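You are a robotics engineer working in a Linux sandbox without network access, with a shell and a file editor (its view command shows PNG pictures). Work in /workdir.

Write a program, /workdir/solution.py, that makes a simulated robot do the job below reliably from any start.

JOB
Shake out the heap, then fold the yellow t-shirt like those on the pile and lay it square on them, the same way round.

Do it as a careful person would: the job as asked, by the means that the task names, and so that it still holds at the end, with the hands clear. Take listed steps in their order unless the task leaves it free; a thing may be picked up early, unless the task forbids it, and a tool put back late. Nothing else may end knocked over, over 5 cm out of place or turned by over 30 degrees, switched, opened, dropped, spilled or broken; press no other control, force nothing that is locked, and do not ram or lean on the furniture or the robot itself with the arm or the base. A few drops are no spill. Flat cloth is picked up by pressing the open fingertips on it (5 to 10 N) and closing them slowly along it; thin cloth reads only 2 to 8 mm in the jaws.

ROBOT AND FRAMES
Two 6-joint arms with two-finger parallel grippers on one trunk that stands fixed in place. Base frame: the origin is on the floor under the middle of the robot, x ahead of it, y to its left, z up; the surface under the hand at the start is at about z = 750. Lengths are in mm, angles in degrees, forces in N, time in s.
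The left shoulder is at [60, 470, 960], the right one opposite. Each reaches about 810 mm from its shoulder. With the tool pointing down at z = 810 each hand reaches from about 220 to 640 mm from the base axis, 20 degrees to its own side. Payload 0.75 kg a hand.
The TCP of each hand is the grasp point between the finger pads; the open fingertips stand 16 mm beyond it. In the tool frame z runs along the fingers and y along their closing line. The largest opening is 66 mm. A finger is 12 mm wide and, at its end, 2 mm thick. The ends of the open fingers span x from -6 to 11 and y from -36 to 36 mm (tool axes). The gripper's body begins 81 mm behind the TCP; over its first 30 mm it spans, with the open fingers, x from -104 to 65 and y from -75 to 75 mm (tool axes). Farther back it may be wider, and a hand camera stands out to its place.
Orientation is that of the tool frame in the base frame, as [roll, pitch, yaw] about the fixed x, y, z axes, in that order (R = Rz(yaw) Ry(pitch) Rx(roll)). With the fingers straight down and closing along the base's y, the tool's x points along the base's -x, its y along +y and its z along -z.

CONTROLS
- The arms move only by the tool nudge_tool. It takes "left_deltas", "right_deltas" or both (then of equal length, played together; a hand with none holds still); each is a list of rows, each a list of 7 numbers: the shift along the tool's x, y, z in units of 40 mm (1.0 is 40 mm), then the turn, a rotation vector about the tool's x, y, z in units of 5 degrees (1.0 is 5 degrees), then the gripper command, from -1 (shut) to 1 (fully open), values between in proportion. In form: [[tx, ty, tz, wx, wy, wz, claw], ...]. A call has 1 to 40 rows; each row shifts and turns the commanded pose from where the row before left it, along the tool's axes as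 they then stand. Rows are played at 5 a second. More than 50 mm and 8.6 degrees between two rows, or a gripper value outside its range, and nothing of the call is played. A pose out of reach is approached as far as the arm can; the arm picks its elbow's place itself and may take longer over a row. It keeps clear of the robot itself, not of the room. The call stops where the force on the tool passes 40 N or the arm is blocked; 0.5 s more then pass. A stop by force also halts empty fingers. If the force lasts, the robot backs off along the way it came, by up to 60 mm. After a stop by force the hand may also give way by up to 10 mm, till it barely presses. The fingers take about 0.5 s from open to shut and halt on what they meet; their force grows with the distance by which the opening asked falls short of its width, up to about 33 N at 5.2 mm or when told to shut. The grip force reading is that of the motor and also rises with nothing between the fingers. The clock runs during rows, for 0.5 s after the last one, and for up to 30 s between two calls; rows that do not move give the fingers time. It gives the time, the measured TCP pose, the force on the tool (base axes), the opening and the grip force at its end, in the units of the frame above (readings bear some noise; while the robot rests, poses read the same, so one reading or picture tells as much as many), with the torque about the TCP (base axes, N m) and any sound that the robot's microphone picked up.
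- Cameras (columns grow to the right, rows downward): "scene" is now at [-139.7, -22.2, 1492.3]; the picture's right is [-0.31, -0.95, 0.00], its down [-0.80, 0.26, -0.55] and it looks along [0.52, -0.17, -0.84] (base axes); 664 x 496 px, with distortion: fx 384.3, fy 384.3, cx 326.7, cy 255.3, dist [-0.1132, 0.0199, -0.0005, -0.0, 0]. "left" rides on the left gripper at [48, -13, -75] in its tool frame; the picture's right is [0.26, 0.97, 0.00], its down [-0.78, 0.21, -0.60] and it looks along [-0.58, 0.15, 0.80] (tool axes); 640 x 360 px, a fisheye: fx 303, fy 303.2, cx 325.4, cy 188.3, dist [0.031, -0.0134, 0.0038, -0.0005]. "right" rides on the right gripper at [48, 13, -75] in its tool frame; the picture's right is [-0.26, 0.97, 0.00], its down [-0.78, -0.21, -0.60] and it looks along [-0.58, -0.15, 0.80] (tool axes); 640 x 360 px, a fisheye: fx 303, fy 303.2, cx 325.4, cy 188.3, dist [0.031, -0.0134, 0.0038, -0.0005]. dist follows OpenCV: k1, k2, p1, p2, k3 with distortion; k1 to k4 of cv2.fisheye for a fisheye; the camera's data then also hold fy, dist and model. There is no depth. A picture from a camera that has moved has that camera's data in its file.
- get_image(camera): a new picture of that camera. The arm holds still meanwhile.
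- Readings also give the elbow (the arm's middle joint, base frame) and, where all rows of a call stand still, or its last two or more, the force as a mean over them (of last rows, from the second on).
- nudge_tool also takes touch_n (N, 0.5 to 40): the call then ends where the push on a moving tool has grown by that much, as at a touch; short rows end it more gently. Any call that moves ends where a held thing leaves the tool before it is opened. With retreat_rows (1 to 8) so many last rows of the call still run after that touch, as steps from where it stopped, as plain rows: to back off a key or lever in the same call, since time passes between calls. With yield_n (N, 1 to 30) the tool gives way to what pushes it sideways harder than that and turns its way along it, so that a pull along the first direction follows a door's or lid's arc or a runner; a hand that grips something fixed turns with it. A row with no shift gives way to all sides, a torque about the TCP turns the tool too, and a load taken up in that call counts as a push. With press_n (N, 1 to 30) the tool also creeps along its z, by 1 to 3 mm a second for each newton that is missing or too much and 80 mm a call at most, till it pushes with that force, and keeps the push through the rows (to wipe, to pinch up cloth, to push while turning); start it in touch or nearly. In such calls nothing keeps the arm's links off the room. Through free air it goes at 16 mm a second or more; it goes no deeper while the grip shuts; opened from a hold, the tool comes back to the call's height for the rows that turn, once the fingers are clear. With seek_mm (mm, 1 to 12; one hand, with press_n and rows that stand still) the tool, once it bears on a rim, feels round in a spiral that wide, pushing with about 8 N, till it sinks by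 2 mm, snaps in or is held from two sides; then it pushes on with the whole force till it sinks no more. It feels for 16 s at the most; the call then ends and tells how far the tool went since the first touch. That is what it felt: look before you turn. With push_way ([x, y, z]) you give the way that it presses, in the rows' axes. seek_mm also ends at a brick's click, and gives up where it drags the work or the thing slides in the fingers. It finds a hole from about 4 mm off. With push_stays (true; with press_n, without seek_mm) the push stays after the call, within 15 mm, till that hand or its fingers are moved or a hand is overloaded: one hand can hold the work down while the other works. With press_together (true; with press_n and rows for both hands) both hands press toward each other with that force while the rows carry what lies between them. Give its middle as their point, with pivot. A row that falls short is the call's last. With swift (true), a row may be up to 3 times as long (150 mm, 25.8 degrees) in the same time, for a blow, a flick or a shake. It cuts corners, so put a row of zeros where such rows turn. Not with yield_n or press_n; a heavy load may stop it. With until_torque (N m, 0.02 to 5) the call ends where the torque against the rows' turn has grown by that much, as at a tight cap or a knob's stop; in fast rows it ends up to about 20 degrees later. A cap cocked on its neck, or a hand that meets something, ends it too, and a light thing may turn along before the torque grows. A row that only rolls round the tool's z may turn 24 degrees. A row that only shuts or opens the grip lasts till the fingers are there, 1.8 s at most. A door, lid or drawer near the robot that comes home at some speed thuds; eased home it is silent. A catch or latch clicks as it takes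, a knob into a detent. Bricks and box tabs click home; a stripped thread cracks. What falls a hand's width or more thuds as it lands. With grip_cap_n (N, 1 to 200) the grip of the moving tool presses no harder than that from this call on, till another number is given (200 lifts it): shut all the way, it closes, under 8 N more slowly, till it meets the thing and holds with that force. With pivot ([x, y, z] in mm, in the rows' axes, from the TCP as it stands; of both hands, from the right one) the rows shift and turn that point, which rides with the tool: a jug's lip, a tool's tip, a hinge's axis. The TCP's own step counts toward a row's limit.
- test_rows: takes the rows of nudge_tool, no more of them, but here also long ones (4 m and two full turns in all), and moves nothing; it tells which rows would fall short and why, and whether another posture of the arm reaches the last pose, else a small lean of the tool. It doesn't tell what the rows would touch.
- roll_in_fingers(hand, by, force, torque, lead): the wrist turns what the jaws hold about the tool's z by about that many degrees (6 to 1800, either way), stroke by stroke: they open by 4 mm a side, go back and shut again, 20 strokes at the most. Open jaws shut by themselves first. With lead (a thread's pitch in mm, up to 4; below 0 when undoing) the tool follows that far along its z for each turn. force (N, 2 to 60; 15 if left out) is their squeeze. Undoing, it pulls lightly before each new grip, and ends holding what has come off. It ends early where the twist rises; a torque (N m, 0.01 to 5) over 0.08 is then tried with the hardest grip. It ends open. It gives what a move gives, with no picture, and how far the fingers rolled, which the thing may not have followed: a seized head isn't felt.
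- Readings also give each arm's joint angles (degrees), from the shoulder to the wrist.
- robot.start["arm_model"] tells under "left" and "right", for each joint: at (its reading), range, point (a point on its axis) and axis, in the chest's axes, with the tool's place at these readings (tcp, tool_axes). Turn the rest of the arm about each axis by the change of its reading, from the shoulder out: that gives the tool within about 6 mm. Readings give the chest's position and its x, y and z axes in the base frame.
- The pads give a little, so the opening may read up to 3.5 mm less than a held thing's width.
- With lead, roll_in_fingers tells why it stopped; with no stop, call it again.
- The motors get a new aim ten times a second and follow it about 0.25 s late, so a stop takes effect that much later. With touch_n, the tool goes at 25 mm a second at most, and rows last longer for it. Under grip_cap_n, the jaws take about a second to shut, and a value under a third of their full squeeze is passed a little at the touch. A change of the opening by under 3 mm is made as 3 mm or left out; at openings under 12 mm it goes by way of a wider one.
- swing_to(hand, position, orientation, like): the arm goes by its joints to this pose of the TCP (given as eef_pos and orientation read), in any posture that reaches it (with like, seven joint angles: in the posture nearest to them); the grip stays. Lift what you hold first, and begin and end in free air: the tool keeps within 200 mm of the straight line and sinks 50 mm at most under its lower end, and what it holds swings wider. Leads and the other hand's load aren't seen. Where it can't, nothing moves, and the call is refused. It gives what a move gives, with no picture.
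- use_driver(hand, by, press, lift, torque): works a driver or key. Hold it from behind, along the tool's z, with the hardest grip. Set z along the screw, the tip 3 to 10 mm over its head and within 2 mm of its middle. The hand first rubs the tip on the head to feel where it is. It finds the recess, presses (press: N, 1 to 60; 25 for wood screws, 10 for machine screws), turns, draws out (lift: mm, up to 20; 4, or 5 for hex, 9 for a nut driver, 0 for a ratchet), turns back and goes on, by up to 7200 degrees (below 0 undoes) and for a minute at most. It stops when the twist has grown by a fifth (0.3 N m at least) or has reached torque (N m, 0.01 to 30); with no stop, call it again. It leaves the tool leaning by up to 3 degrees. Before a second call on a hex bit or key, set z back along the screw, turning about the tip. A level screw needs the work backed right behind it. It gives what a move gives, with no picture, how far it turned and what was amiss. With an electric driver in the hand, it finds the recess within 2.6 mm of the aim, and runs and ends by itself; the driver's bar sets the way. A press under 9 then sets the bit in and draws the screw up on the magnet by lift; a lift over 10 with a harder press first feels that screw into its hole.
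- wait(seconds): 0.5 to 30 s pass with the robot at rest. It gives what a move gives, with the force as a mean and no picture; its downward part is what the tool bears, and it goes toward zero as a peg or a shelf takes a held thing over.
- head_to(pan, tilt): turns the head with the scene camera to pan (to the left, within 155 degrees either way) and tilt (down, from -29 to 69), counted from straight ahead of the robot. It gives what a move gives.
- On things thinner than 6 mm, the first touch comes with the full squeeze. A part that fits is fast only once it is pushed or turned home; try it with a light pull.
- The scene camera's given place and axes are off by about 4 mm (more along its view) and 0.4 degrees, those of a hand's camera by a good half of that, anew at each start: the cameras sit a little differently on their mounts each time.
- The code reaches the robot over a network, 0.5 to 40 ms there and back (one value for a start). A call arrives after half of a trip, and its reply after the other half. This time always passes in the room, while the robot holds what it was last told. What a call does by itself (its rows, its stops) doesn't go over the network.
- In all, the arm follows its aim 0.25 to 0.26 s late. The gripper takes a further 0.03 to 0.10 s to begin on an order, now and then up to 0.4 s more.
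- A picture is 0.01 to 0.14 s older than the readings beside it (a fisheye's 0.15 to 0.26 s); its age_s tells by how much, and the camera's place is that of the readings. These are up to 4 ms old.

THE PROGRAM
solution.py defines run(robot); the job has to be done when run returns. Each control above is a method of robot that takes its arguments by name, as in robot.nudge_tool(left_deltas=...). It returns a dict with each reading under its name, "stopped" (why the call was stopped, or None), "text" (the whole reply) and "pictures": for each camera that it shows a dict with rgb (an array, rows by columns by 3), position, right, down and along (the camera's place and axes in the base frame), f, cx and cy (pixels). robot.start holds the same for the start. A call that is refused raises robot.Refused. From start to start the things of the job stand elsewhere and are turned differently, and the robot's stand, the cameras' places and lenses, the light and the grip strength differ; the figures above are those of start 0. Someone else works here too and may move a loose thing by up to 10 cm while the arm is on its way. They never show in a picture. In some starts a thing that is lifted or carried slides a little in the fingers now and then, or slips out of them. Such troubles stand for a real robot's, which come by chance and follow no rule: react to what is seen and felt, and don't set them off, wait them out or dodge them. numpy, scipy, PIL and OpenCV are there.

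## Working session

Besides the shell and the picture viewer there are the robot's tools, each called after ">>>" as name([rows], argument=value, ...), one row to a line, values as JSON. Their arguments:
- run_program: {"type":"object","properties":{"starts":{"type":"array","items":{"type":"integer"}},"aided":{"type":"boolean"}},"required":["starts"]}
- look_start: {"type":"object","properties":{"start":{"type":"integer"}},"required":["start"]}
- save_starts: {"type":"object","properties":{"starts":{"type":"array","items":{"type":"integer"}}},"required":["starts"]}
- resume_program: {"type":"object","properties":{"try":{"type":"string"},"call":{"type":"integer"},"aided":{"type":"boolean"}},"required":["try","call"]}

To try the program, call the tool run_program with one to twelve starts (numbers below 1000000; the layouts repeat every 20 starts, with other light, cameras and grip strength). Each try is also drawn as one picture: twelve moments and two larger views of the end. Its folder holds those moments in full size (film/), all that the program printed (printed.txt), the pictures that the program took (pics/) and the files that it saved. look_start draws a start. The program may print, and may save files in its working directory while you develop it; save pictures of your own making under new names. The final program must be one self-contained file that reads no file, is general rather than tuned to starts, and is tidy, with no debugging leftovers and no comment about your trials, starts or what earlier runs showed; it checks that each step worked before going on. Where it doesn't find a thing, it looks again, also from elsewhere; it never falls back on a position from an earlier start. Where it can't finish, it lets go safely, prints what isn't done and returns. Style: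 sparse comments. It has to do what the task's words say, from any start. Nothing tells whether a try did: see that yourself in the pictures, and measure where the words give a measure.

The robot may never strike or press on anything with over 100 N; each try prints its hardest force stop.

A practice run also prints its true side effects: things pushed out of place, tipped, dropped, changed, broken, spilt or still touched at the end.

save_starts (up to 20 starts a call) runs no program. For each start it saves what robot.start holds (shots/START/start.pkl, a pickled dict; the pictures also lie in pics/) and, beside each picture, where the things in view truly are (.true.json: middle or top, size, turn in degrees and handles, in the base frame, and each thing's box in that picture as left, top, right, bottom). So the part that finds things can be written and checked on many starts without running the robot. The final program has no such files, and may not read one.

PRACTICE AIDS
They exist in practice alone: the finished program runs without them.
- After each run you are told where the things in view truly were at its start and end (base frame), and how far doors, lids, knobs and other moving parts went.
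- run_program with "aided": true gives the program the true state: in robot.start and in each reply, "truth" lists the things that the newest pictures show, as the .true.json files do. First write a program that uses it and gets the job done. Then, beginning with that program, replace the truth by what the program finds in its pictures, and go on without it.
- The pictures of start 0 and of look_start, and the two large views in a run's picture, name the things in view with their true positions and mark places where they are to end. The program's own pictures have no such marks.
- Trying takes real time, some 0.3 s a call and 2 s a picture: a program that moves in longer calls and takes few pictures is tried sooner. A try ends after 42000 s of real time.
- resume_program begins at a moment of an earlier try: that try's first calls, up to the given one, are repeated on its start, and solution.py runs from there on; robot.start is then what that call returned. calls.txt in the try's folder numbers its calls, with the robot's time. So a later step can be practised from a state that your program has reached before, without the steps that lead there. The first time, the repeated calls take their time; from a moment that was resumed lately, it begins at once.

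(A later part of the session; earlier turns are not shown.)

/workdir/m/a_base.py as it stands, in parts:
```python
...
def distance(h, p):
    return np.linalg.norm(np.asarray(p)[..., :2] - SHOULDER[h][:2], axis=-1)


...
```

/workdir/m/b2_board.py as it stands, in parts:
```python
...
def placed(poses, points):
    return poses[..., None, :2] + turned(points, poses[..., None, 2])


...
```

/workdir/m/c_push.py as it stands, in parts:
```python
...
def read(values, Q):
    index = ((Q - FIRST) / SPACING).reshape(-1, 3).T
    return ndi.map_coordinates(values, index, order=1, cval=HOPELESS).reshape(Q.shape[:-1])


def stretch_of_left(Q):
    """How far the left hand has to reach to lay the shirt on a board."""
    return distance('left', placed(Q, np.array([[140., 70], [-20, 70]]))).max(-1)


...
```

```bash
cd /workdir; cat m/b_vis.py; cat m/dry.py m/fake.py m/t_plan.py; cat tmp/hop.py; diff m/d_job_044.bak m/d_job.py
```

```text
# ---------------------------------------------------------------- seeing

RES = 2.0
XS, YS = np.arange(1000, 150, -RES), np.arange(800, -800, -RES)


def project(pic, points):
    d = np.asarray(points, float) - pic['position']
    x, y, z = d @ pic['right'], d @ pic['down'], d @ pic['along']
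    k = np.asarray(pic['dist'], float)
    if pic.get('model') == 'fisheye':
        r = np.hypot(x, y) + 1e-9
        t = np.arctan2(r, z)
        s = t * (1 + k[0] * t**2 + k[1] * t**4 + k[2] * t**6 + k[3] * t**8) / r
        u, v = x * s, y * s
    else:
        x, y = x / np.maximum(z, 1e-3), y / np.maximum(z, 1e-3)
        r2 = x * x + y * y
        s = 1 + k[0] * r2 + k[1] * r2**2 + k[4] * r2**3
        u = x * s + 2 * k[2] * x * y + k[3] * (r2 + 2 * x * x)
        v = y * s + k[2] * (r2 + 2 * y * y) + 2 * k[3] * x * y
    return np.stack([pic['f'] * u + pic['cx'], pic.get('fy', pic['f']) * v + pic['cy']], -1)


def sample(pic, xy, z):
    uv = project(pic, np.dstack([xy, np.broadcast_to(z, xy.shape[:2])])).astype(np.float32)
    return cv2.remap(np.ascontiguousarray(pic['rgb']), uv[..., 0], uv[..., 1], cv2.INTER_LINEAR).astype(np.float32)


def to_xy(px):
    px = np.asarray(px, float)
    return np.stack([XS[0] - RES * px[..., 1], YS[0] - RES * px[..., 0]], -1)


def to_px(xy):
    xy = np.asarray(xy, float)
    return np.stack([(YS[0] - xy[..., 1]) / RES, (XS[0] - xy[..., 0]) / RES], -1)


GRID = np.dstack(np.meshgrid(XS, YS, indexing='ij'))


def top_view(pic, z, xy=GRID):
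    """The picture laid out on the level z, in units of the table's colour."""
    table = sample(pic, np.dstack(np.mgrid[250:750:6, -350:350:6]), TABLE).reshape(-1, 3)
    return sample(pic, xy, z) / np.median(table[table[:, 2] >= np.percentile(table[table.any(1), 2], 60)], 0)


def table_mask(pic):
    light = cv2.morphologyEx((top_view(pic, TABLE)[..., 0] > .6).astype(np.uint8), cv2.MORPH_OPEN, np.ones((9, 9)))
    top = max(cv2.findContours(light, cv2.RETR_EXTERNAL, cv2.CHAIN_APPROX_SIMPLE)[0], key=cv2.contourArea)
    return cv2.fillConvexPoly(0 * light, cv2.convexHull(top), 1)


def yellow(im):
    r, g, b = im[..., 0] + 1e-3, im[..., 1], im[..., 2]
    m = (b < 0.68 * r) & (g > 0.70 * r) & (r > 0.2)
    return cv2.morphologyEx(m.astype(np.uint8), cv2.MORPH_OPEN, np.ones((3, 3), np.uint8))


def corners(pose, hu, hv):
    e, n = axes(pose[2])
    return np.array([pose[:2] + su * hu * e + sv * hv * n for su, sv in ((1, 1), (-1, 1), (-1, -1), (1, -1))])


def shirt_mask(pic, pile, z):
    m = yellow(top_view(pic, z))
    cam = np.asarray(pic['position'])
    hidden = [cam[:2] + (corners(pile, hu, hv) - cam[:2]) * (cam[2] - z) / (cam[2] - top)
              for top, hu, hv in ((750, 134, 124), (810, 124, 104))]
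    cv2.fillConvexPoly(m, cv2.convexHull(to_px(np.vstack(hidden)).astype(np.int32)), 0)
    count, labels, stats, middles = cv2.connectedComponentsWithStats(m)
    near = [i for i in range(1, count)
            if abs(to_xy(middles[i])[1]) < 500 and to_xy(middles[i])[0] < 850 and stats[i, 4] > 1500]
    return ndi.binary_fill_holes(labels == max(near, key=lambda i: stats[i, 4], default=-1)).astype(np.uint8)


def outline(mask):
    c = max(cv2.findContours(mask, cv2.RETR_EXTERNAL, cv2.CHAIN_APPROX_NONE)[0], key=len)[:, 0]
    return to_xy(ndi.gaussian_filter1d(c.astype(float), 1.5, axis=0, mode='wrap'))


def edge_points(scene, mask, thick, eye):
    """The cloth's silhouette as another camera at eye would see it, with outward normals."""
    C = outline(mask)[::3]
    t = np.roll(C, -2, 0) - np.roll(C, 2, 0)
    N = np.stack([t[:, 1], -t[:, 0]], -1) / (np.linalg.norm(t, axis=1, keepdims=True) + 1e-9)
    N *= np.sign(((C - C.mean(0)) * N).sum())

    def height(cam):
        away = C - cam[:2]
        return TABLE + 2 + (thick - 2) * np.clip(.3 + (N * away).sum(1) / np.linalg.norm(away, axis=1), 0, 1)
    cam = np.asarray(scene['position'])
    C = cam[:2] + (C - cam[:2]) * ((cam[2] - height(cam)) / (cam[2] - TABLE - thick / 2))[:, None]
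    shown = C[:, 0] > 228
    return np.column_stack([C, height(np.asarray(eye))])[shown], np.column_stack([N, 0 * N[:, 0]])[shown]


def cloth_or_ground(pic, spread=1.):
    """1 where a hand's camera shows cloth, -1 where it shows the table, 0 on the fingers."""
    im = cv2.GaussianBlur(pic['rgb'], (0, 0), 1).astype(np.float32) + 1e-3
    light = im[..., 0] / np.percentile(im[..., 0], 85)
    pale, warm = im[..., 2] / im[..., 0], (im[..., 1] > .66 * im[..., 0]) & (light > 0.15)
    cloth = warm & (pale < min(.6, np.median(np.r_[pale[warm & (pale < .6)], .6]) + spread))
    above_fingers = np.arange(len(im))[:, None] < 95
    return cloth.astype(np.float32) - (~cloth & ((light > 0.35) | above_fingers & (light > 0.05)))


def find_tip(pic, guess, way, z):
    """The cloth's outermost point along way near guess, in a hand's picture, or None."""
    d = np.dstack(np.meshgrid(*[np.arange(-55., 56)] * 2))
    cloth = ndi.binary_opening(sample(dict(pic, rgb=cloth_or_ground(pic, .16)), guess + d, z) > .5, np.ones((7, 7)))
    edge = d[cloth & ~ndi.binary_erosion(cloth) & (np.linalg.norm(d, axis=-1) < 42)]
    if len(edge) < 15:
        return None
    merit = edge @ way - (edge ** 2).sum(1) / 60
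    return guess + edge[merit > merit.max() - 1.5].mean(0)


def hand_offset(pic, tip, P, N, prior=(7, 7, 3, 3, 3, 3)):
    """How far the fingertips truly are from where they are read: fits the hand camera's pose to the cloth's edge."""
    side, x = cloth_or_ground(pic), np.zeros(6)

    def seen(y, Q):
        return project(pic, tip + (Q - tip - y[:3]) @ rot(y[3:], 1))
    for reach in (44, 30, 20, 12, 8, 6):
        uv = seen(x, P)
        normal = (seen(x, P + np.cross([0, 0, 1], N)) - uv)[:, ::-1] * [1, -1]
        normal *= (np.sign((normal * (seen(x, P + N) - uv)).sum(1)) / (np.linalg.norm(normal, axis=1) + 1e-9))[:, None]
        line = (uv[:, None] + np.arange(-reach - 4, reach + 5)[:, None] * normal[:, None]).astype(np.float32)
        profile = cv2.remap(side, line[..., 0], line[..., 1], cv2.INTER_LINEAR)
        edge = ndi.correlate1d(profile, np.array([1, 1, 1, 1, 0, -1, -1, -1, -1]) / 8, axis=1)[:, 4:-4]
        k = np.argmax(edge - 0.2 * abs(np.arange(-reach, reach + 1)) / reach, 1)
        good = edge[np.arange(len(k)), k] > 0.7
        if good.sum() < 15:
            return None
        target = (uv + (k - reach)[:, None] * normal)[good]
        sigma, soft = 750 / np.linalg.norm(P[good] - pic['position'], axis=1) + 0.5, max(1, reach / 8)

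        def residual(y):
            r = ((seen(y, P[good]) - target) * normal[good]).sum(1) / sigma
            return np.r_[0.35 * np.sign(r) * soft * np.sqrt(np.log1p((r / soft) ** 2)), y / prior]
        x = least_squares(residual, x, max_nfev=8).x
    return x


def far_ends(C):
    """The two points of an outline that lie farthest apart, each with the way it points."""
    apart = np.linalg.norm(C[:, None] - C, axis=-1)
    right, left = sorted(C[list(np.unravel_index(apart.argmax(), apart.shape))], key=lambda p: p[1])
    a = heading(left - right)
    near = C[np.linalg.norm(C - left, axis=1) < 50]
    return {'left': (near[(near @ dirv(a - 50)).argmax()], dirv(a - 50), -9 * dirv(a - 10)),
            'right': (right, -dirv(a), 9 * dirv(a))}


def third_corner(C):
    """The point that lies farthest from the line between the far ends, and the end that is farther from it."""
    ends = [p for p, _, _ in far_ends(C).values()]
    corner = C[abs(local(C, ends[0], heading(ends[1] - ends[0]))[1]).argmax()]
    both = sorted((corner, max(ends, key=lambda p: np.linalg.norm(p - corner))), key=lambda p: -p[1])
    ways = [dirv(heading(p - C[np.linalg.norm(C - p, axis=1) < 60].mean(0))) for p in both]
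    return {h: (p, way, -12 * way) for h, p, way in zip(HANDS, both, ways)}


def find_hem(C, depth=120):
    """How well the outline shows a hem, a straight edge of the body's width with square corners, and its heading."""
    def cover(t, off, low, high):
        best, i = np.zeros(12), (t - low) / (high - low) * 12
        on = (i >= 0) & (i < 12)
        np.maximum.at(best, i[on].astype(int), np.exp(-(off[on] / 9) ** 2))
        return best.mean()
    found = [(0, 0)]
    for a in range(-180, 180, 3):
        u, v = local(C, 0, a)
        top = np.percentile(u, 93)
        band = v[(u > top - depth) & (u < top - 25)]
        if len(band) < 20 or np.ptp(band) < 250:
            continue
        mid = (band.max() + band.min()) / 2
        left, right = np.median(band[band > mid]), np.median(band[band < mid])
        edge = u[(u > top - 30) & (v < left - 20) & (v > right + 20)]
        if 250 < left - right < 360 and len(edge) >= 20:
            hem = np.median(edge)
            sides = cover(u, v - left, hem - depth, hem - 15) * cover(u, v - right, hem - depth, hem - 15)
            found.append(((cover(v, u - hem, right + 15, left - 15) ** 2 * sides) ** .25, a))
    return max(found)


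def end_corners(C, a, apart=45):
    u = C @ dirv(a)
    edge = C[u > np.percentile(u, 93) - 60]
    ways = sorted((dirv(a + apart), dirv(a - apart)), key=lambda way: -way[1])
    return {h: (edge[(edge @ way).argmax()], way, -13 * way) for h, way in zip(HANDS, ways)}


def hem_corners(C, a, face_up):
    """The ways to share the hem's corners between uncrossed arms; one that lays the shirt on its front comes first."""
    corners = end_corners(C, a)
    left, right = corners.values()
    onto_front = (wrap(heading(left[1]) - a) < 0) == face_up
    if abs(wrap(a, 180)) > 68:
        return [corners, {'left': right, 'right': left}][::1 if onto_front else -1]
    return [corners] if onto_front or not face_up else []


def opposite_end(C, corners):
    """The point to pull at so that the corners come toward the middle, for the hand on its side."""
    p = min((p for p, _, _ in corners.values()), key=lambda p: p[0])
    h = HANDS[int(p[1] > 0)]
    way = dirv(SIDE[h] * 90)
    return {h: (C[(C @ way - abs(C[:, 0] - max(p[0], 320)) / 2).argmax()], way, -18 * way)}


def side_points(C, origin, a):
    """The hem's right corner and a point of the same side below the sleeve."""
    u, v = local(C, origin, a)
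    side = C[(v < 0) & (abs(u + 235) < 10)].mean(0)
    return {'left': (side, dirv(a - 90), 22 * dirv(a + 90)), 'right': end_corners(C, a)['right']}


def sleeve_tips(C, origin, a):
    upper = C[local(C, origin, a)[0] < -250]
    ways = {h: dirv(a + SIDE[h] * 120) for h in HANDS}
    return {h: (upper[(upper @ way).argmax()], way, -12 * way) for h, way in ways.items()}


def strip_frame(C, a=0, depth=(30, 380)):
    """The middle of the hem and the heading from the collar to the hem, from the two side edges."""
    for _ in range(3):
        e, n = axes(a)
        u, v = C @ e, C @ n
        hem = np.percentile(u, 95)
        band = (u < hem - depth[0]) & (u > max(hem - depth[1], u.min() + 50))
        mid = (v[band].max() + v[band].min()) / 2
        sides = [np.polyfit(u[on] - hem, v[on], 1) for on in (band & (v > mid), band & (v < mid))]
        origin = hem * e + (sides[0][1] + sides[1][1]) / 2 * n
        a += np.degrees(np.arctan((sides[0][0] + sides[1][0]) / 2))
    return origin, a


def collar(C, origin, a):
    u, v = local(C, origin, a)
    near = v[u < u.min() + 16]
    return origin + (u.min() + 8) * dirv(a) + (near.max() + near.min()) / 2 * dirv(a + 90)


def packet_frame(C, a):
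    """The collar of a folded shirt and the heading from there to the middle of the fold."""
    a += wrap(cv2.minAreaRect(C.astype(np.float32))[2] - a, 90)
    neck = collar(C, C.mean(0), a)
    u, v = local(C, neck, a)
    near_fold = v[abs(u - u.max() + 45) < 15]
    return neck, a + heading([u.max() - 45, np.percentile(near_fold, [15, 85]).mean()])


def local(C, origin, a):
    e, n = axes(a)
    return (C - origin) @ e, (C - origin) @ n


def half_width(u, v, at):
    return np.percentile(np.r_[0, v[(abs(u - at) < 10) & (v > 0)]], 80)


def motif(pic, z, middle, radius):
    """The points of the white print near middle."""
    im = top_view(pic, z)
    cloth = yellow(im)
    inside = ndi.binary_fill_holes(cloth) & (cloth == 0) & (im[..., 2] > .8 * im[..., 0])
    return GRID[inside & (np.linalg.norm(GRID - middle, axis=-1) < radius)]
import sys,os,importlib.util; sys.path[:0]=['/workdir','/workdir/m']
os.chdir('/workdir/tmp')
sp=importlib.util.spec_from_file_location('fk','/workdir/m/fake.py'); fk=importlib.util.module_from_spec(sp); sp.loader.exec_module(fk)
import solution as so, numpy as np, cv2, time
def place(q,o,a): return np.array(o)+q[:,:1]*so.dirv(a)+q[:,1:]*so.dirv(a+90)
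def sym(L): return np.array(L+[(u,-v) for u,v in L[::-1]],float)
AFTER_A=sym([(0,157),(-170,157),(-190,230),(-270,230)])
FLAT=sym([(0,157),(-260,157),(-300,230),(-370,210),(-432,50)])
STRIP=sym([(0,69),(-412,92),(-428,50),(-415,1)])
PACK=sym([(-152,95),(-352,88),(-371,50),(-358,1)])
real=so.shirt_mask
for s in map(int,sys.argv[1:]):
    f=fk.Fake(s); st={'k':0}; rng=np.random.default_rng(s); A=rng.uniform(-4,4); O=so.HEM+rng.uniform(-10,10,2)+[6,0]
    def sm(pic,pile,z):
        if st['k']==0: return real(pic,st['b0'],z)
        q={1:place(AFTER_A,(520,80),rng.uniform(-1,1)-15),2:place(FLAT,O,A),3:place(STRIP,O,A),4:place(PACK,O,A)}[st['k']]
        m=np.zeros((len(so.XS),len(so.YS)),np.uint8); cv2.fillPoly(m,[so.to_px(q).astype(np.int32)],1); return m
    so.shirt_mask=sm; so.flaws=lambda p,b:[]; so.hand_offset=lambda *a:np.zeros(6); so.pile_edges=lambda *a:(0,0); so.find_tip=lambda pic,g,w,z:g
    def board(pic=None,last=None):
        t=[t for t in f.truth if t['name']=='shirt board'][0]; return np.array([*t['centre'][:2],so.wrap(t['yaw']+90)])
    so.find_board=board; st['b0']=board()
    def stroke(arms,K,o=so.__dict__.setdefault('o_stroke',so.stroke)):
        o(arms,K); b=board(); d=K[-1,2]-K[0,2]; c=K[-1,:2]+so.turned(b[:2]-K[0,:2],d)+rng.normal(0,7,2); d+=rng.normal(0,3)
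        print('   stroke',st['k'],np.round(b),'->',np.round(c),round(b[2]+d),'left',round(so.stretch_of_left(np.r_[c,b[2]+d])))
        for t in f.truth[1:]: t['centre'][:2]=c; t['yaw']=b[2]+d-90
    so.stroke=stroke
    def stage(name,k):
        o=so.__dict__.setdefault('o_'+name,getattr(so.Job,name))
        def g(self,*a,**kw):
            if name=='fold_half': st['k']=3
            r=o(self,*a,**kw); st['k']=k; return r
        setattr(so.Job,name,g)
    for name,k in (("hang",1),("shake_by_hem",2),("fold_half",4),("take_off_pile",0)): stage(name,k)
    so.Job.stretch=lambda self,m,z,p,slack,span:(self.arms.move(so.pair(m,230 if span>300 else 152,z,p)),230 if span>300 else 152)[1]; so.table_mask=lambda p:((so.GRID[...,1]>-620)&(so.GRID[...,0]<900)).astype(np.uint8); so.Arms.width=lambda s,h:max(s.state[h+'_gripper_width'],7)
    t0=time.time(); so.run(f); print(s,'time',round(f.t),'cpu',round(time.time()-t0),[l.strip().split(', in ')[-1] for l in open('log.txt') if 'SHORT' in l or 'Not done' in l or 'again' in l or 'File' in l]); os.system('cp log.txt last.txt'); so.LOG.truncate(0); so.LOG.seek(0)
import pickle, json, sys, numpy as np
sys.path.insert(0,'/workdir/lib')
import ik, fake as f0
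from scipy.spatial.transform import Rotation as Rot
class Fake(f0.Fake):
    def swing_to(s, hand, position, orientation, like=None):
        s.p[hand]=np.array(position); s.R[hand]=Rot.from_euler('xyz',orientation,degrees=True).as_matrix()
        s.q[hand]=ik.ik(hand,np.array(like)[ik.J],s.p[hand],s.R[hand])[0]; s.t+=2
        return s.reply()
    def reply(s):
        r=f0.Fake.reply(s)
        for h in s.q: r[h+'_contact_force']=[0,0,max(0,3*(757-(s.p[h]+16*s.R[h][:,2])[2]))]
        return r
    def nudge_tool(s, **k):
        r=f0.Fake.nudge_tool(s, **k)
        for h in s.q:
            if s.q[h][4]<8 or abs(s.q[h][3])>140: s.w(h+' wrist',1,np.round(s.q[h]).tolist())
        if s.warn:
            f=sys._getframe(1); t=[]
            while f: t.append(f'{f.f_code.co_name}:{f.f_lineno}'); f=f.f_back
            w={k:v for k,v in s.warn.items() if 'low' not in k or 'pinch' not in str(t)}; s.warn={}
            if w: print('   ',[x for x in t if not x.startswith(('move','call','nudge'))][:3],w)
        return r
import sys,time; sys.path.insert(0,'/workdir/m')
from lab import *
n=lib('a_base','b_vis','b2_board','c_push'); globals().update({k:v for k,v in n.items() if not k.startswith('__')})
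H=[(400,-417,-9),(457,-375,25),(427,-331,-31),(419,-434,29),(455,-352,25),(435,-306,-3),(497,-311,-27),(371,-382,16),(467,-337,-3),(382,-352,-4),None,(423,-391,10),(418,-234,27),(470,-339,23),(382,-438,10),(484,-300,30),(493,-348,-14),(407,-327,3),(503,-329,-17),(401,-466,-1)]
HEM = np.array([632., 5])
FLAT_SHIRT = np.array([(10, 165), (-270, 165), (-290, 205), (-430, 205),(-430, -205), (-290, -205), (-270, -165), (10, -165)])
PACKET=np.array([(-110,95),(-370,95),(-370,-95),(-110,-95)])
n.update(eval('dict('+sys.argv[2]+')')); only=list(map(int,sys.argv[3:]))
table=clearance(1-((GRID[...,1]>-640)&(GRID[...,0]<900)&(GRID[...,0]>195)).astype(np.uint8))
flat,pack,none=clearance_of(HEM+FLAT_SHIRT),clearance_of(HEM+PACKET),clearance(np.zeros(GRID.shape[:2],np.uint8))
rng=np.random.default_rng(1); N=int(sys.argv[1])
for s,h in enumerate(H):
    if not h or only and s not in only: continue
    home=np.array(h,float); t=time.time()
    S=Slider(table_mask(load(sorted(glob.glob(f'/workdir/runs/*_start{s}/pics/00[1-4]_scene.png'))[-1])),home); dt=time.time()-t
    Vr=S.values[Slider.aside]
    R=[]
    for k in range(N):
        b=home.copy(); log=[]; cnt=[]; ends=[]
        for goal,cl in ((Slider.aside,none),(Slider.near,pack),(Slider.back,none)):
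            for c in range(8):
                K=S.plan(b+rng.normal(0,[2,2,.5]),goal,cl,[])
                if K is None: break
                d=K[-1,2]-K[0,2]; L=np.linalg.norm(K[-1,:2]-K[0,:2]); b=np.r_[K[-1,:2]+turned(b[:2]-K[0,:2],d)+rng.normal(0,5+L/60,2),b[2]+d+rng.normal(0,2.5)]
                log.append(f"[off {off_radial(K[0]):.0f} p{14*can_push(K,14).all()} -> {b.round().astype(int).tolist()}]")
            cnt.append(c); ends.append(b.copy()); log.append('|')
        R.append((sum(cnt),stretch_of_left(ends[1]),astray(b,home),flat(placed(ends[0],RIM)).min(),*ends[1],distance('left',placed(ends[1],np.array([[-135.,62]])))[0]))
        if k==0 or astray(b,home)>.9 or stretch_of_left(ends[1])>800: first=" ".join(log)
    R=np.array(R); print(s,h,f'dt {dt:.1f} V {read(Vr,home[None])[0]:.1f} strokes {R[:,0].mean():.1f} max {R[:,0].max():.0f} stretch {R[:,1].mean():.0f} max {R[:,1].max():.0f} bad {((R[:,2]>.9)|(R[:,1]>805)).mean():.2f} astray {R[:,2].mean():.2f} max {R[:,2].max():.2f} room {R[:,3].min():.0f} near {R[:,4:7].mean(0).round()} rel {R[:,7].mean():.0f} {R[:,7].max():.0f}'+(' '+first if only else ''))
import sys; sys.path[:0]=['/workdir']
import os; os.chdir('/workdir/tmp')
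import solution as so, numpy as np, pickle
from multiprocessing import Pool
H=[(400,-417,-9),(457,-375,25),(427,-331,-31),(419,-434,29),(455,-352,25),(435,-306,-3),(497,-311,-27),(371,-382,16),(467,-337,-3),(382,-352,-4),(624,-95,79),(423,-391,10),(418,-234,27),(470,-339,23),(382,-438,10),(484,-300,30),(493,-348,-14),(407,-327,3),(503,-329,-17),(401,-466,-1)]
def f(i):
    h=np.array(H[i],float); T=((so.GRID[...,1]>-620)&(so.GRID[...,0]<900)).astype(np.uint8)
    s=so.Slider(T,h); return i,round(float(so.read(s.values[so.Slider.near],h)),1)
print(Pool(4).map(f,[3,6,10,14,16,18,19,2]))
5,7d4
< DRIFT = np.array([0, 4, 1.5])  # offsets the way the chest layer settles as it is drawn over the pile
< 
< 
15a13,17
> def at_packet(h, a, side=0):
>     """The orientation in which a hand holds the fold of a packet with heading a."""
>     return tool(a - SIDE[h] * 90, 35 + 7 * SIDE[h], SIDE[h] * side)
> 
> 
98c100
<                          for z in (855, TABLE + 20 + gap / 3)])
---
>                          for z in (855, TABLE + 20 + gap / 3)], {})
199a202,203
>             if self.laid and step == self.turn_onto_pile:
>                 return None
363,364c367
<             # The hem goes a little to the right, as it drifts to the left once the packet hangs.
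<             return dict({h: fit(h, v3(G[h] + (u + 28) * dirv(a + 2), z), sideways(h, a, tilt, roll)) for h in HANDS}, step=36)
---
>             return dict({h: fit(h, v3(G[h] + (u + 28) * e, z), sideways(h, a, tilt, roll)) for h in HANDS}, step=36)
391a395,412
>     def errors_over_pile(self):
>         """Holds the empty hands over the pile and finds with their cameras what to add to their aims there."""
>         arms, errors = self.arms, {}
> 
>         def at(u, z):
>             return {h: fit(h, v3(placed(self.board, np.array([[u, 67. * SIDE[h]]]))[0], z),
>                            at_packet(h, self.board[2], 10), 0) for h in HANDS}
>         arms.move({h: fit(h, (365, 70 * SIDE[h], 1000), at_packet(h, 0), 0) for h in HANDS}, at(60, 940), swift=True)
>         arms.move(dict(at(-10, 862), step=24), {'rows': 4})
>         for h in HANDS:
>             pic = arms.picture(h)
>             off = hand_offset(pic, arms.pose(h)[0], *pile_edges(self.board, pic['position']), (18, 18, 18, 6, 6, 6))
>             print('over pile', h, None if off is None else np.r_[turned(off[:2], -self.board[2]), off[2:]])  #D
>             errors[h] = np.zeros(3) if off is None or abs(off[:3]).max() > 35 else [0, 0, 2] - off[:3]
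>         arms.move(at(40, 940))
>         arms.park()
>         return errors
> 
393a415
>         over_pile = self.errors_over_pile()
399,401d420
< 
<         def hand(h, a, side=0):
<             return tool(a - SIDE[h] * 90, 35 + 7 * SIDE[h], SIDE[h] * side)
406c425
<         targets = self.line_up({h: (seen[h], hand(h, a)) for h in HANDS}, opening)
---
>         targets = self.line_up({h: (seen[h], at_packet(h, a)) for h in HANDS}, opening)
411c430
<         trim = each(np.zeros(3))
---
>         trim = {h: v3(error[h]) for h in HANDS}
417,418c436,437
<                 p = placed(frame, np.array([[u - back * length, across + 7 * SIDE[h]]]))[0] + error[h]
<                 p, R, _ = fit(h, v3(p, z + rise * length) + trim[h], hand(h, frame[2], side))
---
>                 p = placed(frame, np.array([[u - back * length, across + 7 * SIDE[h]]]))[0]
>                 p, R, _ = fit(h, v3(p, z + rise * length) + trim[h], at_packet(h, frame[2], side))
426c445
<             trim.update({h: SIDE[h] * squeeze * n - arms.lag(h) for h in HANDS})
---
>             trim.update({h: over_pile[h] + SIDE[h] * squeeze * n - arms.lag(h) for h in HANDS})
430c449
<         table, pile = np.r_[neck - 8 * e, a], compose(self.board, DRIFT)
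---
>         table, pile = np.r_[neck - 8 * e, a], self.board
432a452
>         trim.update(over_pile)
437c457
<             self.board, pile = moved, compose(moved, DRIFT)
---
>             self.board = pile = moved
480a501,503
>         self.survey(24)
>         if read(self.slider.values[Slider.near], self.board) >= HOPELESS - .01:
>             raise Trouble('the pile stands where it cannot be slid within reach of both hands')
481a505
>             last = last or V.get('once')  #D
503d526
<                 found = V.pop('redo', None) and 'forced' or found  #D
```

```bash
cd /workdir; cat m/t_splay.py m/t_land.py m/t_fl.py m/lab.py; python3 m/t_splay.py 047; python3 m/t_land.py 047; ls runs | tail -20; nproc
```

```text
"""hem layer against chest layer, stage by stage"""
import sys,re,glob,numpy as np
A=lambda s:np.array(re.findall(r'-?\d+\.?\d*(?:e[-+]\d+)?',s),float)
def loc(p,b):
    c,s=np.cos(np.radians(b[2])),np.sin(np.radians(b[2])); d=p[...,:2]-b[:2]
    return np.stack([d[...,0]*c+d[...,1]*s,-d[...,0]*s+d[...,1]*c,p[...,2]],-1)
R=[]
for d in sorted(sum([glob.glob(f'/workdir/runs/{r}_start*') for r in sys.argv[1:]],[])):
    L=open(d+'/log.txt').read().split('\n')
    prevT=lambda i:A([x for x in L[:i] if x.startswith('    T ')][-1])[:15].reshape(5,3)
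    for i,l in enumerate(L):
        if not l.startswith('packet'): continue
        b=A([x for x in L[:i] if x.startswith('board')][-1].split('true')[1]); p=A(l)
        j=max(k for k in range(i) if L[k].startswith('strip')); st=A(L[j]); T=[]; lk=None
        for x in L[i+1:]:
            if x.startswith('    T '): T.append(A(x)[:15].reshape(5,3))
            if x.startswith('looks'): lk=A(x); break
            if x.startswith('packet'): break
        if lk is None or len(T)<6: continue
        s0=loc(prevT(j),st[:3]); s1=loc(prevT(i),p[:3]); h=loc(T[0],b); e=loc(T[5],b)
        if abs(s0[0,0])>60: continue
        sp=lambda t:(t[0,1]+t[1,1])/2-t[4,1]
        al=[A(x) for x in L[j:i] if x.startswith('   align') and 'None' not in x]
        wid=np.array(st[3:13]).reshape(5,2)
        row=[sp(s0),s0[4,1],sp(s1)-sp(s0),sp(h)-sp(s0),sp(e)-sp(s0),h[4,1],e[4,1],p[3]-p[5],p[4]+p[6],p[2]-st[2],s1[0,0]-s1[1,0],h[0,2]-h[1,2],wid[3,0]-wid[3,1],wid[4,0]-wid[4,1],s1[4,1],lk[2],lk[3],lk[6],lk[7]]
        R.append([d[-12:-9]=='044']+row); print(d[-12:].replace('_start',' '),' '.join('%6.0f'%x for x in row))
print('       ',' '.join('%6s'%x for x in 'mid0 neck0 table hang end neckH neckE dHeld sumAcr dA dHemU dHemZ dW310 dW385 neck1 byL byR spL spR'.split()))
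R=np.array(R,float)
for k in (1,0):
    if (R[:,0]==k).any(): print('mean   ',' '.join('%6.0f'%x for x in R[R[:,0]==k,1:].mean(0))); print('sd     ',' '.join('%6.0f'%x for x in R[R[:,0]==k,1:].std(0)))
np.save('/workdir/tmp/splay.npy',R)
Z=R[:,1:]-np.array([R[R[:,0]==k,1:].mean(0) for k in R[:,0]]); C=np.corrcoef(Z.T)
for k,n in ((4,'end'),(6,'neckE')): print('corr %-3s'%n[:3],' '.join('%6.2f'%x for x in C[k]))
"""where the hanging packet's ends are, in the true board frame, at each step of laying it"""
import sys,re,glob,numpy as np
A=lambda s:np.array(re.findall(r'-?\d+\.?\d*',s),float)
def loc(p,b):
    c,s=np.cos(np.radians(b[2])),np.sin(np.radians(b[2])); d=p[...,:2]-b[:2]
    return np.stack([d[...,0]*c+d[...,1]*s,-d[...,0]*s+d[...,1]*c,p[...,2]],-1)
for d in sorted(sum([glob.glob(f'/workdir/runs/{r}_start*') for r in sys.argv[1:]],[])):
    if not glob.glob(d+'/log.txt'): continue
    L=open(d+'/log.txt').read().split('\n')
    for i,l in enumerate(L):
        if not l.startswith('packet'): continue
        bl=[x for x in L[:i] if x.startswith('board')][-1]
        if 'true None' in bl: continue
        b=A(bl.split('true')[1]); est=A(bl.split('true')[0])
        T=[]; lk=None
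        for x in L[i+1:]:
            if x.startswith('    T '): T.append(A(x))
            if x.startswith('looks'): lk=A(x); break
            if x.startswith('packet'): break
        if lk is None or len(T)<6: continue
        f=lambda t,k:' '.join('%4d'%q for q in loc(t[3*k:3*k+3],b))
        e=A(l)[-4:]
        print(d[-12:].replace('_start',' '),'hd%3d'%b[2],'est',(est-b)[:2].astype(int),'| low hemL',f(T[1],0),' hemR',f(T[1],1),' neck',f(T[1],4),'| end hemL',f(T[-1],0)[:9],' hemR',f(T[-1],1)[:9],' neck',f(T[-1],4)[:9],'| beyond',lk[:4].astype(int),'col',lk[10:12].astype(int))
import sys; sys.path.insert(0,'/workdir/m')
from t_top import *
import t_top
T=[]; t_top.n['print']=lambda *a:print(*[np.round(x).astype(int) if isinstance(x,np.ndarray) else x for x in a[1:]],end=' ')
for name,pic,b,neck in cases(*sys.argv[1:]):
    print(name,end=' '); r=flaws(pic,b); im,collar=DEBUG
    print('true',None if neck is None else neck.round(),r)
    o=np.ascontiguousarray((im[::-1,::-1,::-1]*190).clip(0,255).astype(np.uint8)); cv2.circle(o,(int(150-collar[1]),int(170-collar[0])),3,(0,0,255),-1)
    cv2.rectangle(o,(55,55),(245,285),(255,0,0),1); o=cv2.resize(o,None,fx=1.3,fy=1.3,interpolation=cv2.INTER_CUBIC); cv2.putText(o,name,(4,14),0,.5,(255,0,0),2)
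    for k,t in enumerate(r): cv2.putText(o,t,(4,435-16*k),0,.5,(0,0,255),1)
    T.append(o)
mont(T,4 if len(T)<13 else 5 if len(T)<21 else 7)
import sys,json,glob,cv2,pickle,numpy as np
def lib(*parts):
    ns={}; exec(''.join(open(f'/workdir/m/{p}.py').read() for p in parts),ns); return ns
def load(f):
    d=json.load(open(f[:-4]+'.json')); d={k:(np.array(v) if isinstance(v,list) else v) for k,v in d.items()}
    d['rgb']=cv2.imread(f)[...,::-1].copy(); return d
def truth(s,name):
    T=json.load(open(glob.glob(f'/workdir/shots/{s}/pics/*scene*.true.json')[0]))
    T=T if isinstance(T,list) else T['things']
    t=[t for t in T if t['name']==name]
    return max(t,key=lambda t:t['centre'][2]) if t else None
def mont(T,cols,path='/workdir/tmp/o.png'):
    T=list(T)+[np.zeros_like(T[0])]*(-len(T)%cols)
    cv2.imwrite(path,np.vstack([np.hstack(T[i:i+cols]) for i in range(0,len(T),cols)]))
047 300      2      4    -17     -1     15     -6    -24     -2      0     -1    -29    -13     -2      3     -5     12     -0     12      0
047 302     -3     16    -18    -17      2     -2    -20     -4      2     -4    -53    -28      0      6     -0     -4      2      2      1
047 303     -8     11    -27      9     13    -21    -10    -11     -4      2    -21    -49     -1      0      7      4      4      3      3
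047 308     -9     -5      4     -1     17     13     -1      2     -0      4     -7     -6     10     -2     -3     14     -2      3      2
047 313      6      1     -8     16     24    -45    -51      8     -0     -0    -15    -29     15     -2     -0      2     14      6      6
047 315     12     -2    -14     -2     14    -14     -8      2      4     -2    -33    -36      2     -4     -6     12    -10      9      2
047 319      5     -5    -14     19     22    -23    -24     -4      1      2      6     -8      0      4     -6     12     12      4      3
047 404    -14     12      0     17      8    -14     -4      3     -2     -1    -38    -31      3     -2      2     12      2      8      8
047 405     -4      0    -21    -15     -7      1     -7     -6     -1     -0    -17     -7      2     -2     -1     -6     -0      1      2
047 406      1      3      1      5     11     -1    -24      2      3     -0      3      6      2      6     -4      0     14      6      4
047 408    -11     -0     15     19     10      8     10     -1      1     -0     14     27     -3     10     -6      2      6      4      1
047 412    -14      9     11     -4     -4      9     27     -3      1     -0     -9     26      3     21     -7     14    -12      9      1
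          mid0  neck0  table   hang    end  neckH  neckE  dHeld sumAcr     dA  dHemU  dHemZ  dW310  dW385  neck1    byL    byR    spL    spR
mean        -3      4     -7      4     10     -8    -11     -1      0     -0    -16    -12      3      3     -2      6      2      6      3
sd           8      7     13     12      9     16     19      5      2      2     19     23      5      7      4      7      8      3      2
corr end   0.51  -0.47  -0.05   0.67   1.00  -0.60  -0.60   0.42  -0.01   0.40   0.24  -0.32   0.34  -0.41  -0.03   0.36   0.50   0.18   0.30
corr nec  -0.70   0.14   0.51  -0.19  -0.60   0.74   1.00  -0.33  -0.02   0.11   0.16   0.51  -0.36   0.54  -0.26   0.33  -0.71   0.03  -0.36
047 300 hd 22 est [ 4 -1] | low hemL  118   43  830  hemR  137  -65  848  neck  159  -18  793 | end hemL   60 -120  hemR  -22 -224  neck   54 -206 | beyond [ 0 -5 11  0] col [ 61 -20]
047 302 hd  6 est [ 5 -1] | low hemL  114   30  823  hemR  124  -86  857  neck  160  -13  781 | end hemL  102 -109  hemR   33 -211  neck  112 -173 | beyond [ 4 -9 -4  2] col [ 73 -26]
047 303 hd  4 est [ 3 -3] | low hemL  121   34  808  hemR  123  -77  865  neck  150  -29  787 | end hemL   94 -112  hemR  108 -263  neck  150 -173 | beyond [ 5 -4  3  4] col [ 65 -10]
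047 308 hd 24 est [0 6] | low hemL  109   36  840  hemR  116  -43  857  neck  139    1  803 | end hemL   83  -31  hemR   36 -116  neck  109 -101 | beyond [ 0  5 13 -2] col [51  0]
047 313 hd 29 est [ 4 -9] | low hemL  123   33  814  hemR  115  -94  853  neck  175  -58  811 | end hemL   87  -16  hemR   18 -178  neck  100 -130 | beyond [ 5  1  1 14] col [ 57 -46]
047 315 hd 31 est [3 1] | low hemL  120   67  829  hemR  119  -68  863  neck  150   -8  789 | end hemL   74   94  hemR   43  -58  neck  116   -8 | beyond [  0  -7  12 -10] col [ 65 -14]
047 319 hd 17 est [7 3] | low hemL  126   72  828  hemR  125  -74  842  neck  148  -29  789 | end hemL   54 -129  hemR  -19 -295  neck   52 -249 | beyond [ 5 -3 11 12] col [ 67 -14]
047 404 hd 28 est [ 4 -5] | low hemL  110   44  822  hemR  119  -80  866  neck  151  -30  793 | end hemL   68  -39  hemR   26 -175  neck  106 -105 | beyond [ 0  0 11  1] col [57  2]
047 405 hd 29 est [8 4] | low hemL  125   30  816  hemR  140  -78  832  neck  161  -11  780 | end hemL  111   -7  hemR   65 -116  neck  122  -61 | beyond [  2 -11  -5   0] col [73 -6]
047 406 hd 22 est [ 8 -3] | low hemL  122   34  825  hemR  121  -44  830  neck  144  -19  780 | end hemL   83  -94  hemR   20 -183  neck   85 -171 | beyond [ 8 -9  0 14] col [ 75 -34]
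047 408 hd 25 est [12  1] | low hemL  125   74  874  hemR  123  -59  859  neck  154  -10  794 | end hemL   36   -3  hemR    7 -144  neck  101 -102 | beyond [2 5 2 5] col [53 10]
047 412 hd 32 est [-1  4] | low hemL  102   32  856  hemR  122  -55  835  neck  164    8  806 | end hemL   54  121  hemR   36   19  neck  105   83 | beyond [ -2   8  13 -11] col [47 24]
046_start403
046_start404
046_start405
046_start406
046_start407
046_start408
046_start409
046_start412
047_start300
047_start302
047_start303
047_start308
047_start313
047_start315
047_start319
047_start404
047_start405
047_start406
047_start408
047_start412
2
```

```bash
cd /workdir; cp m/d_job.py m/d_job_047.bak; cp m/c_push.py m/c_push_047.bak; grep -h "SHORT" runs/047_*/log.txt | head -40; for d in runs/047_*; do echo $d $(grep -c "^goal" $d/log.txt) $(grep -c "^choice" $d/log.txt) $(grep "^at hang" $d/log.txt); done; time python3 m/t_plan.py 6 '' 2>&1 | cut -c1-170
```

```text
SHORT left 6 [ 244.  -279.9  836.6]
SHORT left 15 [ 557.5 -169.6 1026.1]
SHORT left 15 [ 564.8 -166.4  971.1]
SHORT left 18 [ 566.2 -170.1  941. ]
SHORT left 9 [ 521.4 -190.   910.2]
SHORT left 3 [ 474.8 -209.5  885.1]
SHORT left 6 [ 430.  -229.5  854.3]
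SHORT left 15 [ 380.4 -249.   816. ]
SHORT left 21 [ 346.8 -264.   810.4]
SHORT left 15 [ 344.9 -264.8  826.4]
SHORT left 18 [ 309.3 -280.7  822.4]
SHORT left 18 [ 343.7 -269.9  828.9]
SHORT left 24 [ 317.3 -286.5  827.4]
SHORT left 18 [ 315.5 -287.4  843.4]
SHORT left 27 [ 281.4 -306.3  839.4]
SHORT left 12 [ 371.3 -257.7  835.1]
SHORT left 18 [ 342.3 -275.8  834.9]
SHORT left 15 [ 340.6 -276.8  850.9]
SHORT left 24 [ 307.2 -296.9  846.9]
SHORT left 3 [ 260.5 -285.7  834.6]
SHORT left 12 [ 360.3 -261.1  833.7]
SHORT left 18 [ 332.2 -275.7  825.3]
SHORT left 15 [ 330.4 -276.7  841.3]
SHORT left 21 [ 296.2 -295.3  837.3]
SHORT left 3 [ 412.6 -237.5  865.8]
SHORT left 18 [ 368.9 -264.1  836.4]
SHORT left 27 [ 333.6 -285.1  829.7]
SHORT left 21 [ 331.9 -286.2  845.7]
SHORT left 33 [ 298.7 -306.5  841.7]
runs/047_start300 2 2 at hang [ 396. -286. 21.5] [ 396. -286. 21.5]
runs/047_start302 7 2 at hang [ 386. -235. 5.5] [ 386. -235. 5.5]
runs/047_start303 2 2 at hang [ 371. -250. 3.5] [ 371. -250. 3.5]
runs/047_start308 4 2 at hang [ 450. -281. 24.] [ 450. -281. 24.]
runs/047_start313 4 2 at hang [ 447. -287. 29.] [ 447. -287. 29.]
runs/047_start315 2 2 at hang [ 474. -273. 30.5] [ 473. -273. 31.]
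runs/047_start319 2 2 at hang [ 382. -268. 17.5] [ 382. -268. 17.5]
runs/047_start404 2 2 at hang [ 420. -277. 28.] [ 420. -277. 28.]
runs/047_start405 6 2 at hang [ 438. -281. 28.5] [ 438. -281. 28.5]
runs/047_start406 8 2 at hang [ 459. -235. 22.] [ 459. -235. 22.]
runs/047_start408 3 2 at hang [ 435. -272. 25.] [ 435. -272. 25.]
runs/047_start412 4 2 at hang [ 448. -290. 31.5] [ 448. -290. 31.5]
0 (400, -417, -9) dt 2.0 V 2.3 strokes 2.0 max 2 stretch 756 max 763 bad 0.00 astray 0.25 max 0.53 room 78 near [ 385. -275.   24.] rel 763 775
1 (457, -375, 25) dt 1.9 V 2.2 strokes 2.0 max 2 stretch 761 max 776 bad 0.00 astray 0.18 max 0.30 room 52 near [ 404. -283.   31.] rel 793 802
2 (427, -331, -31) dt 1.7 V 9.5 strokes 7.0 max 12 stretch 770 max 781 bad 0.33 astray 0.74 max 0.93 room 8 near [ 402. -253.   16.] rel 727 802
3 (419, -434, 29) dt 2.1 V 2.6 strokes 2.2 max 3 stretch 771 max 782 bad 0.00 astray 0.29 max 0.53 room 106 near [ 360. -251.    5.] rel 691 709
4 (455, -352, 25) dt 2.3 V 2.3 strokes 2.5 max 3 stretch 774 max 786 bad 0.00 astray 0.19 max 0.26 room 28 near [ 423. -284.   29.] rel 796 806
5 (435, -306, -3) dt 2.2 V 4.3 strokes 3.3 max 5 stretch 771 max 780 bad 0.00 astray 0.48 max 0.59 room 34 near [ 412. -273.   23.] rel 767 792
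6 (497, -311, -27) dt 2.2 V 11.8 strokes 8.3 max 12 stretch 785 max 791 bad 0.00 astray 0.72 max 0.85 room 20 near [ 448. -247.   18.] rel 742 804
7 (371, -382, 16) dt 2.5 V 2.6 strokes 2.0 max 2 stretch 768 max 780 bad 0.00 astray 0.33 max 0.55 room 66 near [ 343. -264.    7.] rel 704 718
8 (467, -337, -3) dt 2.7 V 4.1 strokes 4.2 max 5 stretch 774 max 782 bad 0.00 astray 0.35 max 0.62 room 10 near [ 422. -287.   30.] rel 800 813
9 (382, -352, -4) dt 2.4 V 2.4 strokes 2.2 max 3 stretch 757 max 763 bad 0.00 astray 0.17 max 0.34 room 24 near [ 372. -263.   16.] rel 730 744
11 (423, -391, 10) dt 2.4 V 2.2 strokes 2.0 max 2 stretch 758 max 768 bad 0.00 astray 0.22 max 0.34 room 84 near [ 384. -287.   30.] rel 790 807
12 (418, -234, 27) dt 2.3 V 3.5 strokes 3.7 max 5 stretch 771 max 778 bad 0.00 astray 0.26 max 0.40 room 24 near [ 437. -277.   31.] rel 798 807
13 (470, -339, 23) dt 2.2 V 2.7 strokes 2.2 max 3 stretch 775 max 791 bad 0.00 astray 0.22 max 0.32 room 18 near [ 440. -278.   31.] rel 798 807
14 (382, -438, 10) dt 2.6 V 2.4 strokes 3.0 max 8 stretch 763 max 779 bad 0.00 astray 0.27 max 0.35 room 122 near [ 347. -264.   10.] rel 710 724
15 (484, -300, 30) dt 2.2 V 4.3 strokes 3.0 max 6 stretch 775 max 797 bad 0.00 astray 0.44 max 0.69 room 36 near [ 460. -261.   32.] rel 791 833
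16 (493, -348, -14) dt 2.3 V 7.1 strokes 4.7 max 7 stretch 770 max 797 bad 0.00 astray 0.46 max 0.58 room 41 near [ 463. -235.   24.] rel 748 796
17 (407, -327, 3) dt 2.3 V 2.7 strokes 2.0 max 2 stretch 772 max 782 bad 0.00 astray 0.21 max 0.40 room 10 near [ 399. -255.   14.] rel 725 732
18 (503, -329, -17) dt 2.2 V 8.7 strokes 4.7 max 6 stretch 788 max 803 bad 0.00 astray 0.54 max 0.62 room 16 near [ 465. -241.   20.] rel 745 758
19 (401, -466, -1) dt 2.6 V 2.4 strokes 2.2 max 3 stretch 754 max 763 bad 0.00 astray 0.33 max 0.59 room 144 near [ 370. -276.   21.] rel 755 772
real	0m44.855s
user	0m38.978s
sys	0m5.552s
```

```bash
cd /workdir; python3 - <<'E'
p='m/c_push.py'; s=open(p).read()
s=s.replace("""    return distance('left', placed(Q, np.array([[140., 70], [-20, 70]]))).max(-1)""","""    return (distance('left', placed(Q, np.array([[140., 70], [-93, 70]]))) + [0, 10]).max(-1)""")
open(p,'w').write(s)
E
python3 m/t_plan.py 10 '' 2>&1 | cut -c1-170
```

```text
0 (400, -417, -9) dt 2.8 V 2.4 strokes 2.0 max 2 stretch 759 max 771 bad 0.00 astray 0.23 max 0.53 room 78 near [ 380. -276.   24.] rel 763 779
1 (457, -375, 25) dt 2.6 V 2.5 strokes 2.0 max 2 stretch 768 max 782 bad 0.00 astray 0.21 max 0.42 room 52 near [ 409. -273.   25.] rel 769 780
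2 (427, -331, -31) dt 2.3 V 9.7 strokes 5.8 max 9 stretch 783 max 808 bad 0.20 astray 0.65 max 0.91 room 6 near [ 394. -252.    9.] rel 709 776
3 (419, -434, 29) dt 2.3 V 2.6 strokes 2.4 max 5 stretch 766 max 781 bad 0.00 astray 0.42 max 0.68 room 106 near [ 358. -249.    6.] rel 690 707
4 (455, -352, 25) dt 2.2 V 2.5 strokes 2.1 max 3 stretch 774 max 795 bad 0.00 astray 0.19 max 0.33 room 28 near [ 416. -275.   24.] rel 773 799
5 (435, -306, -3) dt 2.2 V 4.4 strokes 3.5 max 5 stretch 775 max 782 bad 0.00 astray 0.46 max 0.61 room 26 near [ 413. -271.   23.] rel 765 783
6 (497, -311, -27) dt 2.3 V 12.3 strokes 7.7 max 10 stretch 778 max 793 bad 0.00 astray 0.68 max 0.75 room 13 near [ 461. -241.   23.] rel 749 795
7 (371, -382, 16) dt 2.7 V 2.6 strokes 2.2 max 3 stretch 772 max 786 bad 0.00 astray 0.22 max 0.49 room 66 near [ 351. -266.    8.] rel 709 745
8 (467, -337, -3) dt 2.4 V 4.4 strokes 3.7 max 6 stretch 777 max 784 bad 0.00 astray 0.42 max 0.63 room 102 near [ 425. -271.   25.] rel 773 791
9 (382, -352, -4) dt 2.3 V 2.4 strokes 2.1 max 3 stretch 759 max 773 bad 0.00 astray 0.21 max 0.37 room 24 near [ 372. -261.   15.] rel 726 745
11 (423, -391, 10) dt 2.3 V 2.3 strokes 2.3 max 3 stretch 761 max 774 bad 0.00 astray 0.27 max 0.43 room 84 near [ 386. -273.   24.] rel 761 782
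12 (418, -234, 27) dt 2.4 V 4.1 strokes 3.3 max 4 stretch 786 max 798 bad 0.00 astray 0.30 max 0.56 room 20 near [ 436. -273.   28.] rel 785 804
13 (470, -339, 23) dt 2.3 V 3.3 strokes 2.3 max 3 stretch 783 max 791 bad 0.00 astray 0.28 max 0.54 room 18 near [ 434. -274.   26.] rel 781 796
14 (382, -438, 10) dt 2.7 V 2.4 strokes 2.5 max 5 stretch 765 max 784 bad 0.00 astray 0.29 max 0.44 room 122 near [ 350. -264.    9.] rel 710 746
15 (484, -300, 30) dt 2.3 V 4.7 strokes 3.3 max 4 stretch 791 max 805 bad 0.00 astray 0.30 max 0.56 room 20 near [ 471. -249.   23.] rel 761 796
16 (493, -348, -14) dt 2.3 V 7.2 strokes 5.2 max 8 stretch 793 max 802 bad 0.00 astray 0.48 max 0.58 room 0 near [ 472. -249.   22.] rel 760 781
17 (407, -327, 3) dt 2.3 V 2.8 strokes 2.1 max 3 stretch 771 max 784 bad 0.00 astray 0.24 max 0.34 room 10 near [ 395. -264.   17.] rel 739 785
18 (503, -329, -17) dt 2.3 V 8.8 strokes 5.7 max 12 stretch 792 max 805 bad 0.10 astray 0.54 max 0.77 room 4 near [ 472. -247.   22.] rel 758 808
19 (401, -466, -1) dt 2.5 V 2.4 strokes 2.1 max 3 stretch 758 max 772 bad 0.00 astray 0.30 max 0.45 room 144 near [ 369. -276.   22.] rel 756 781
```

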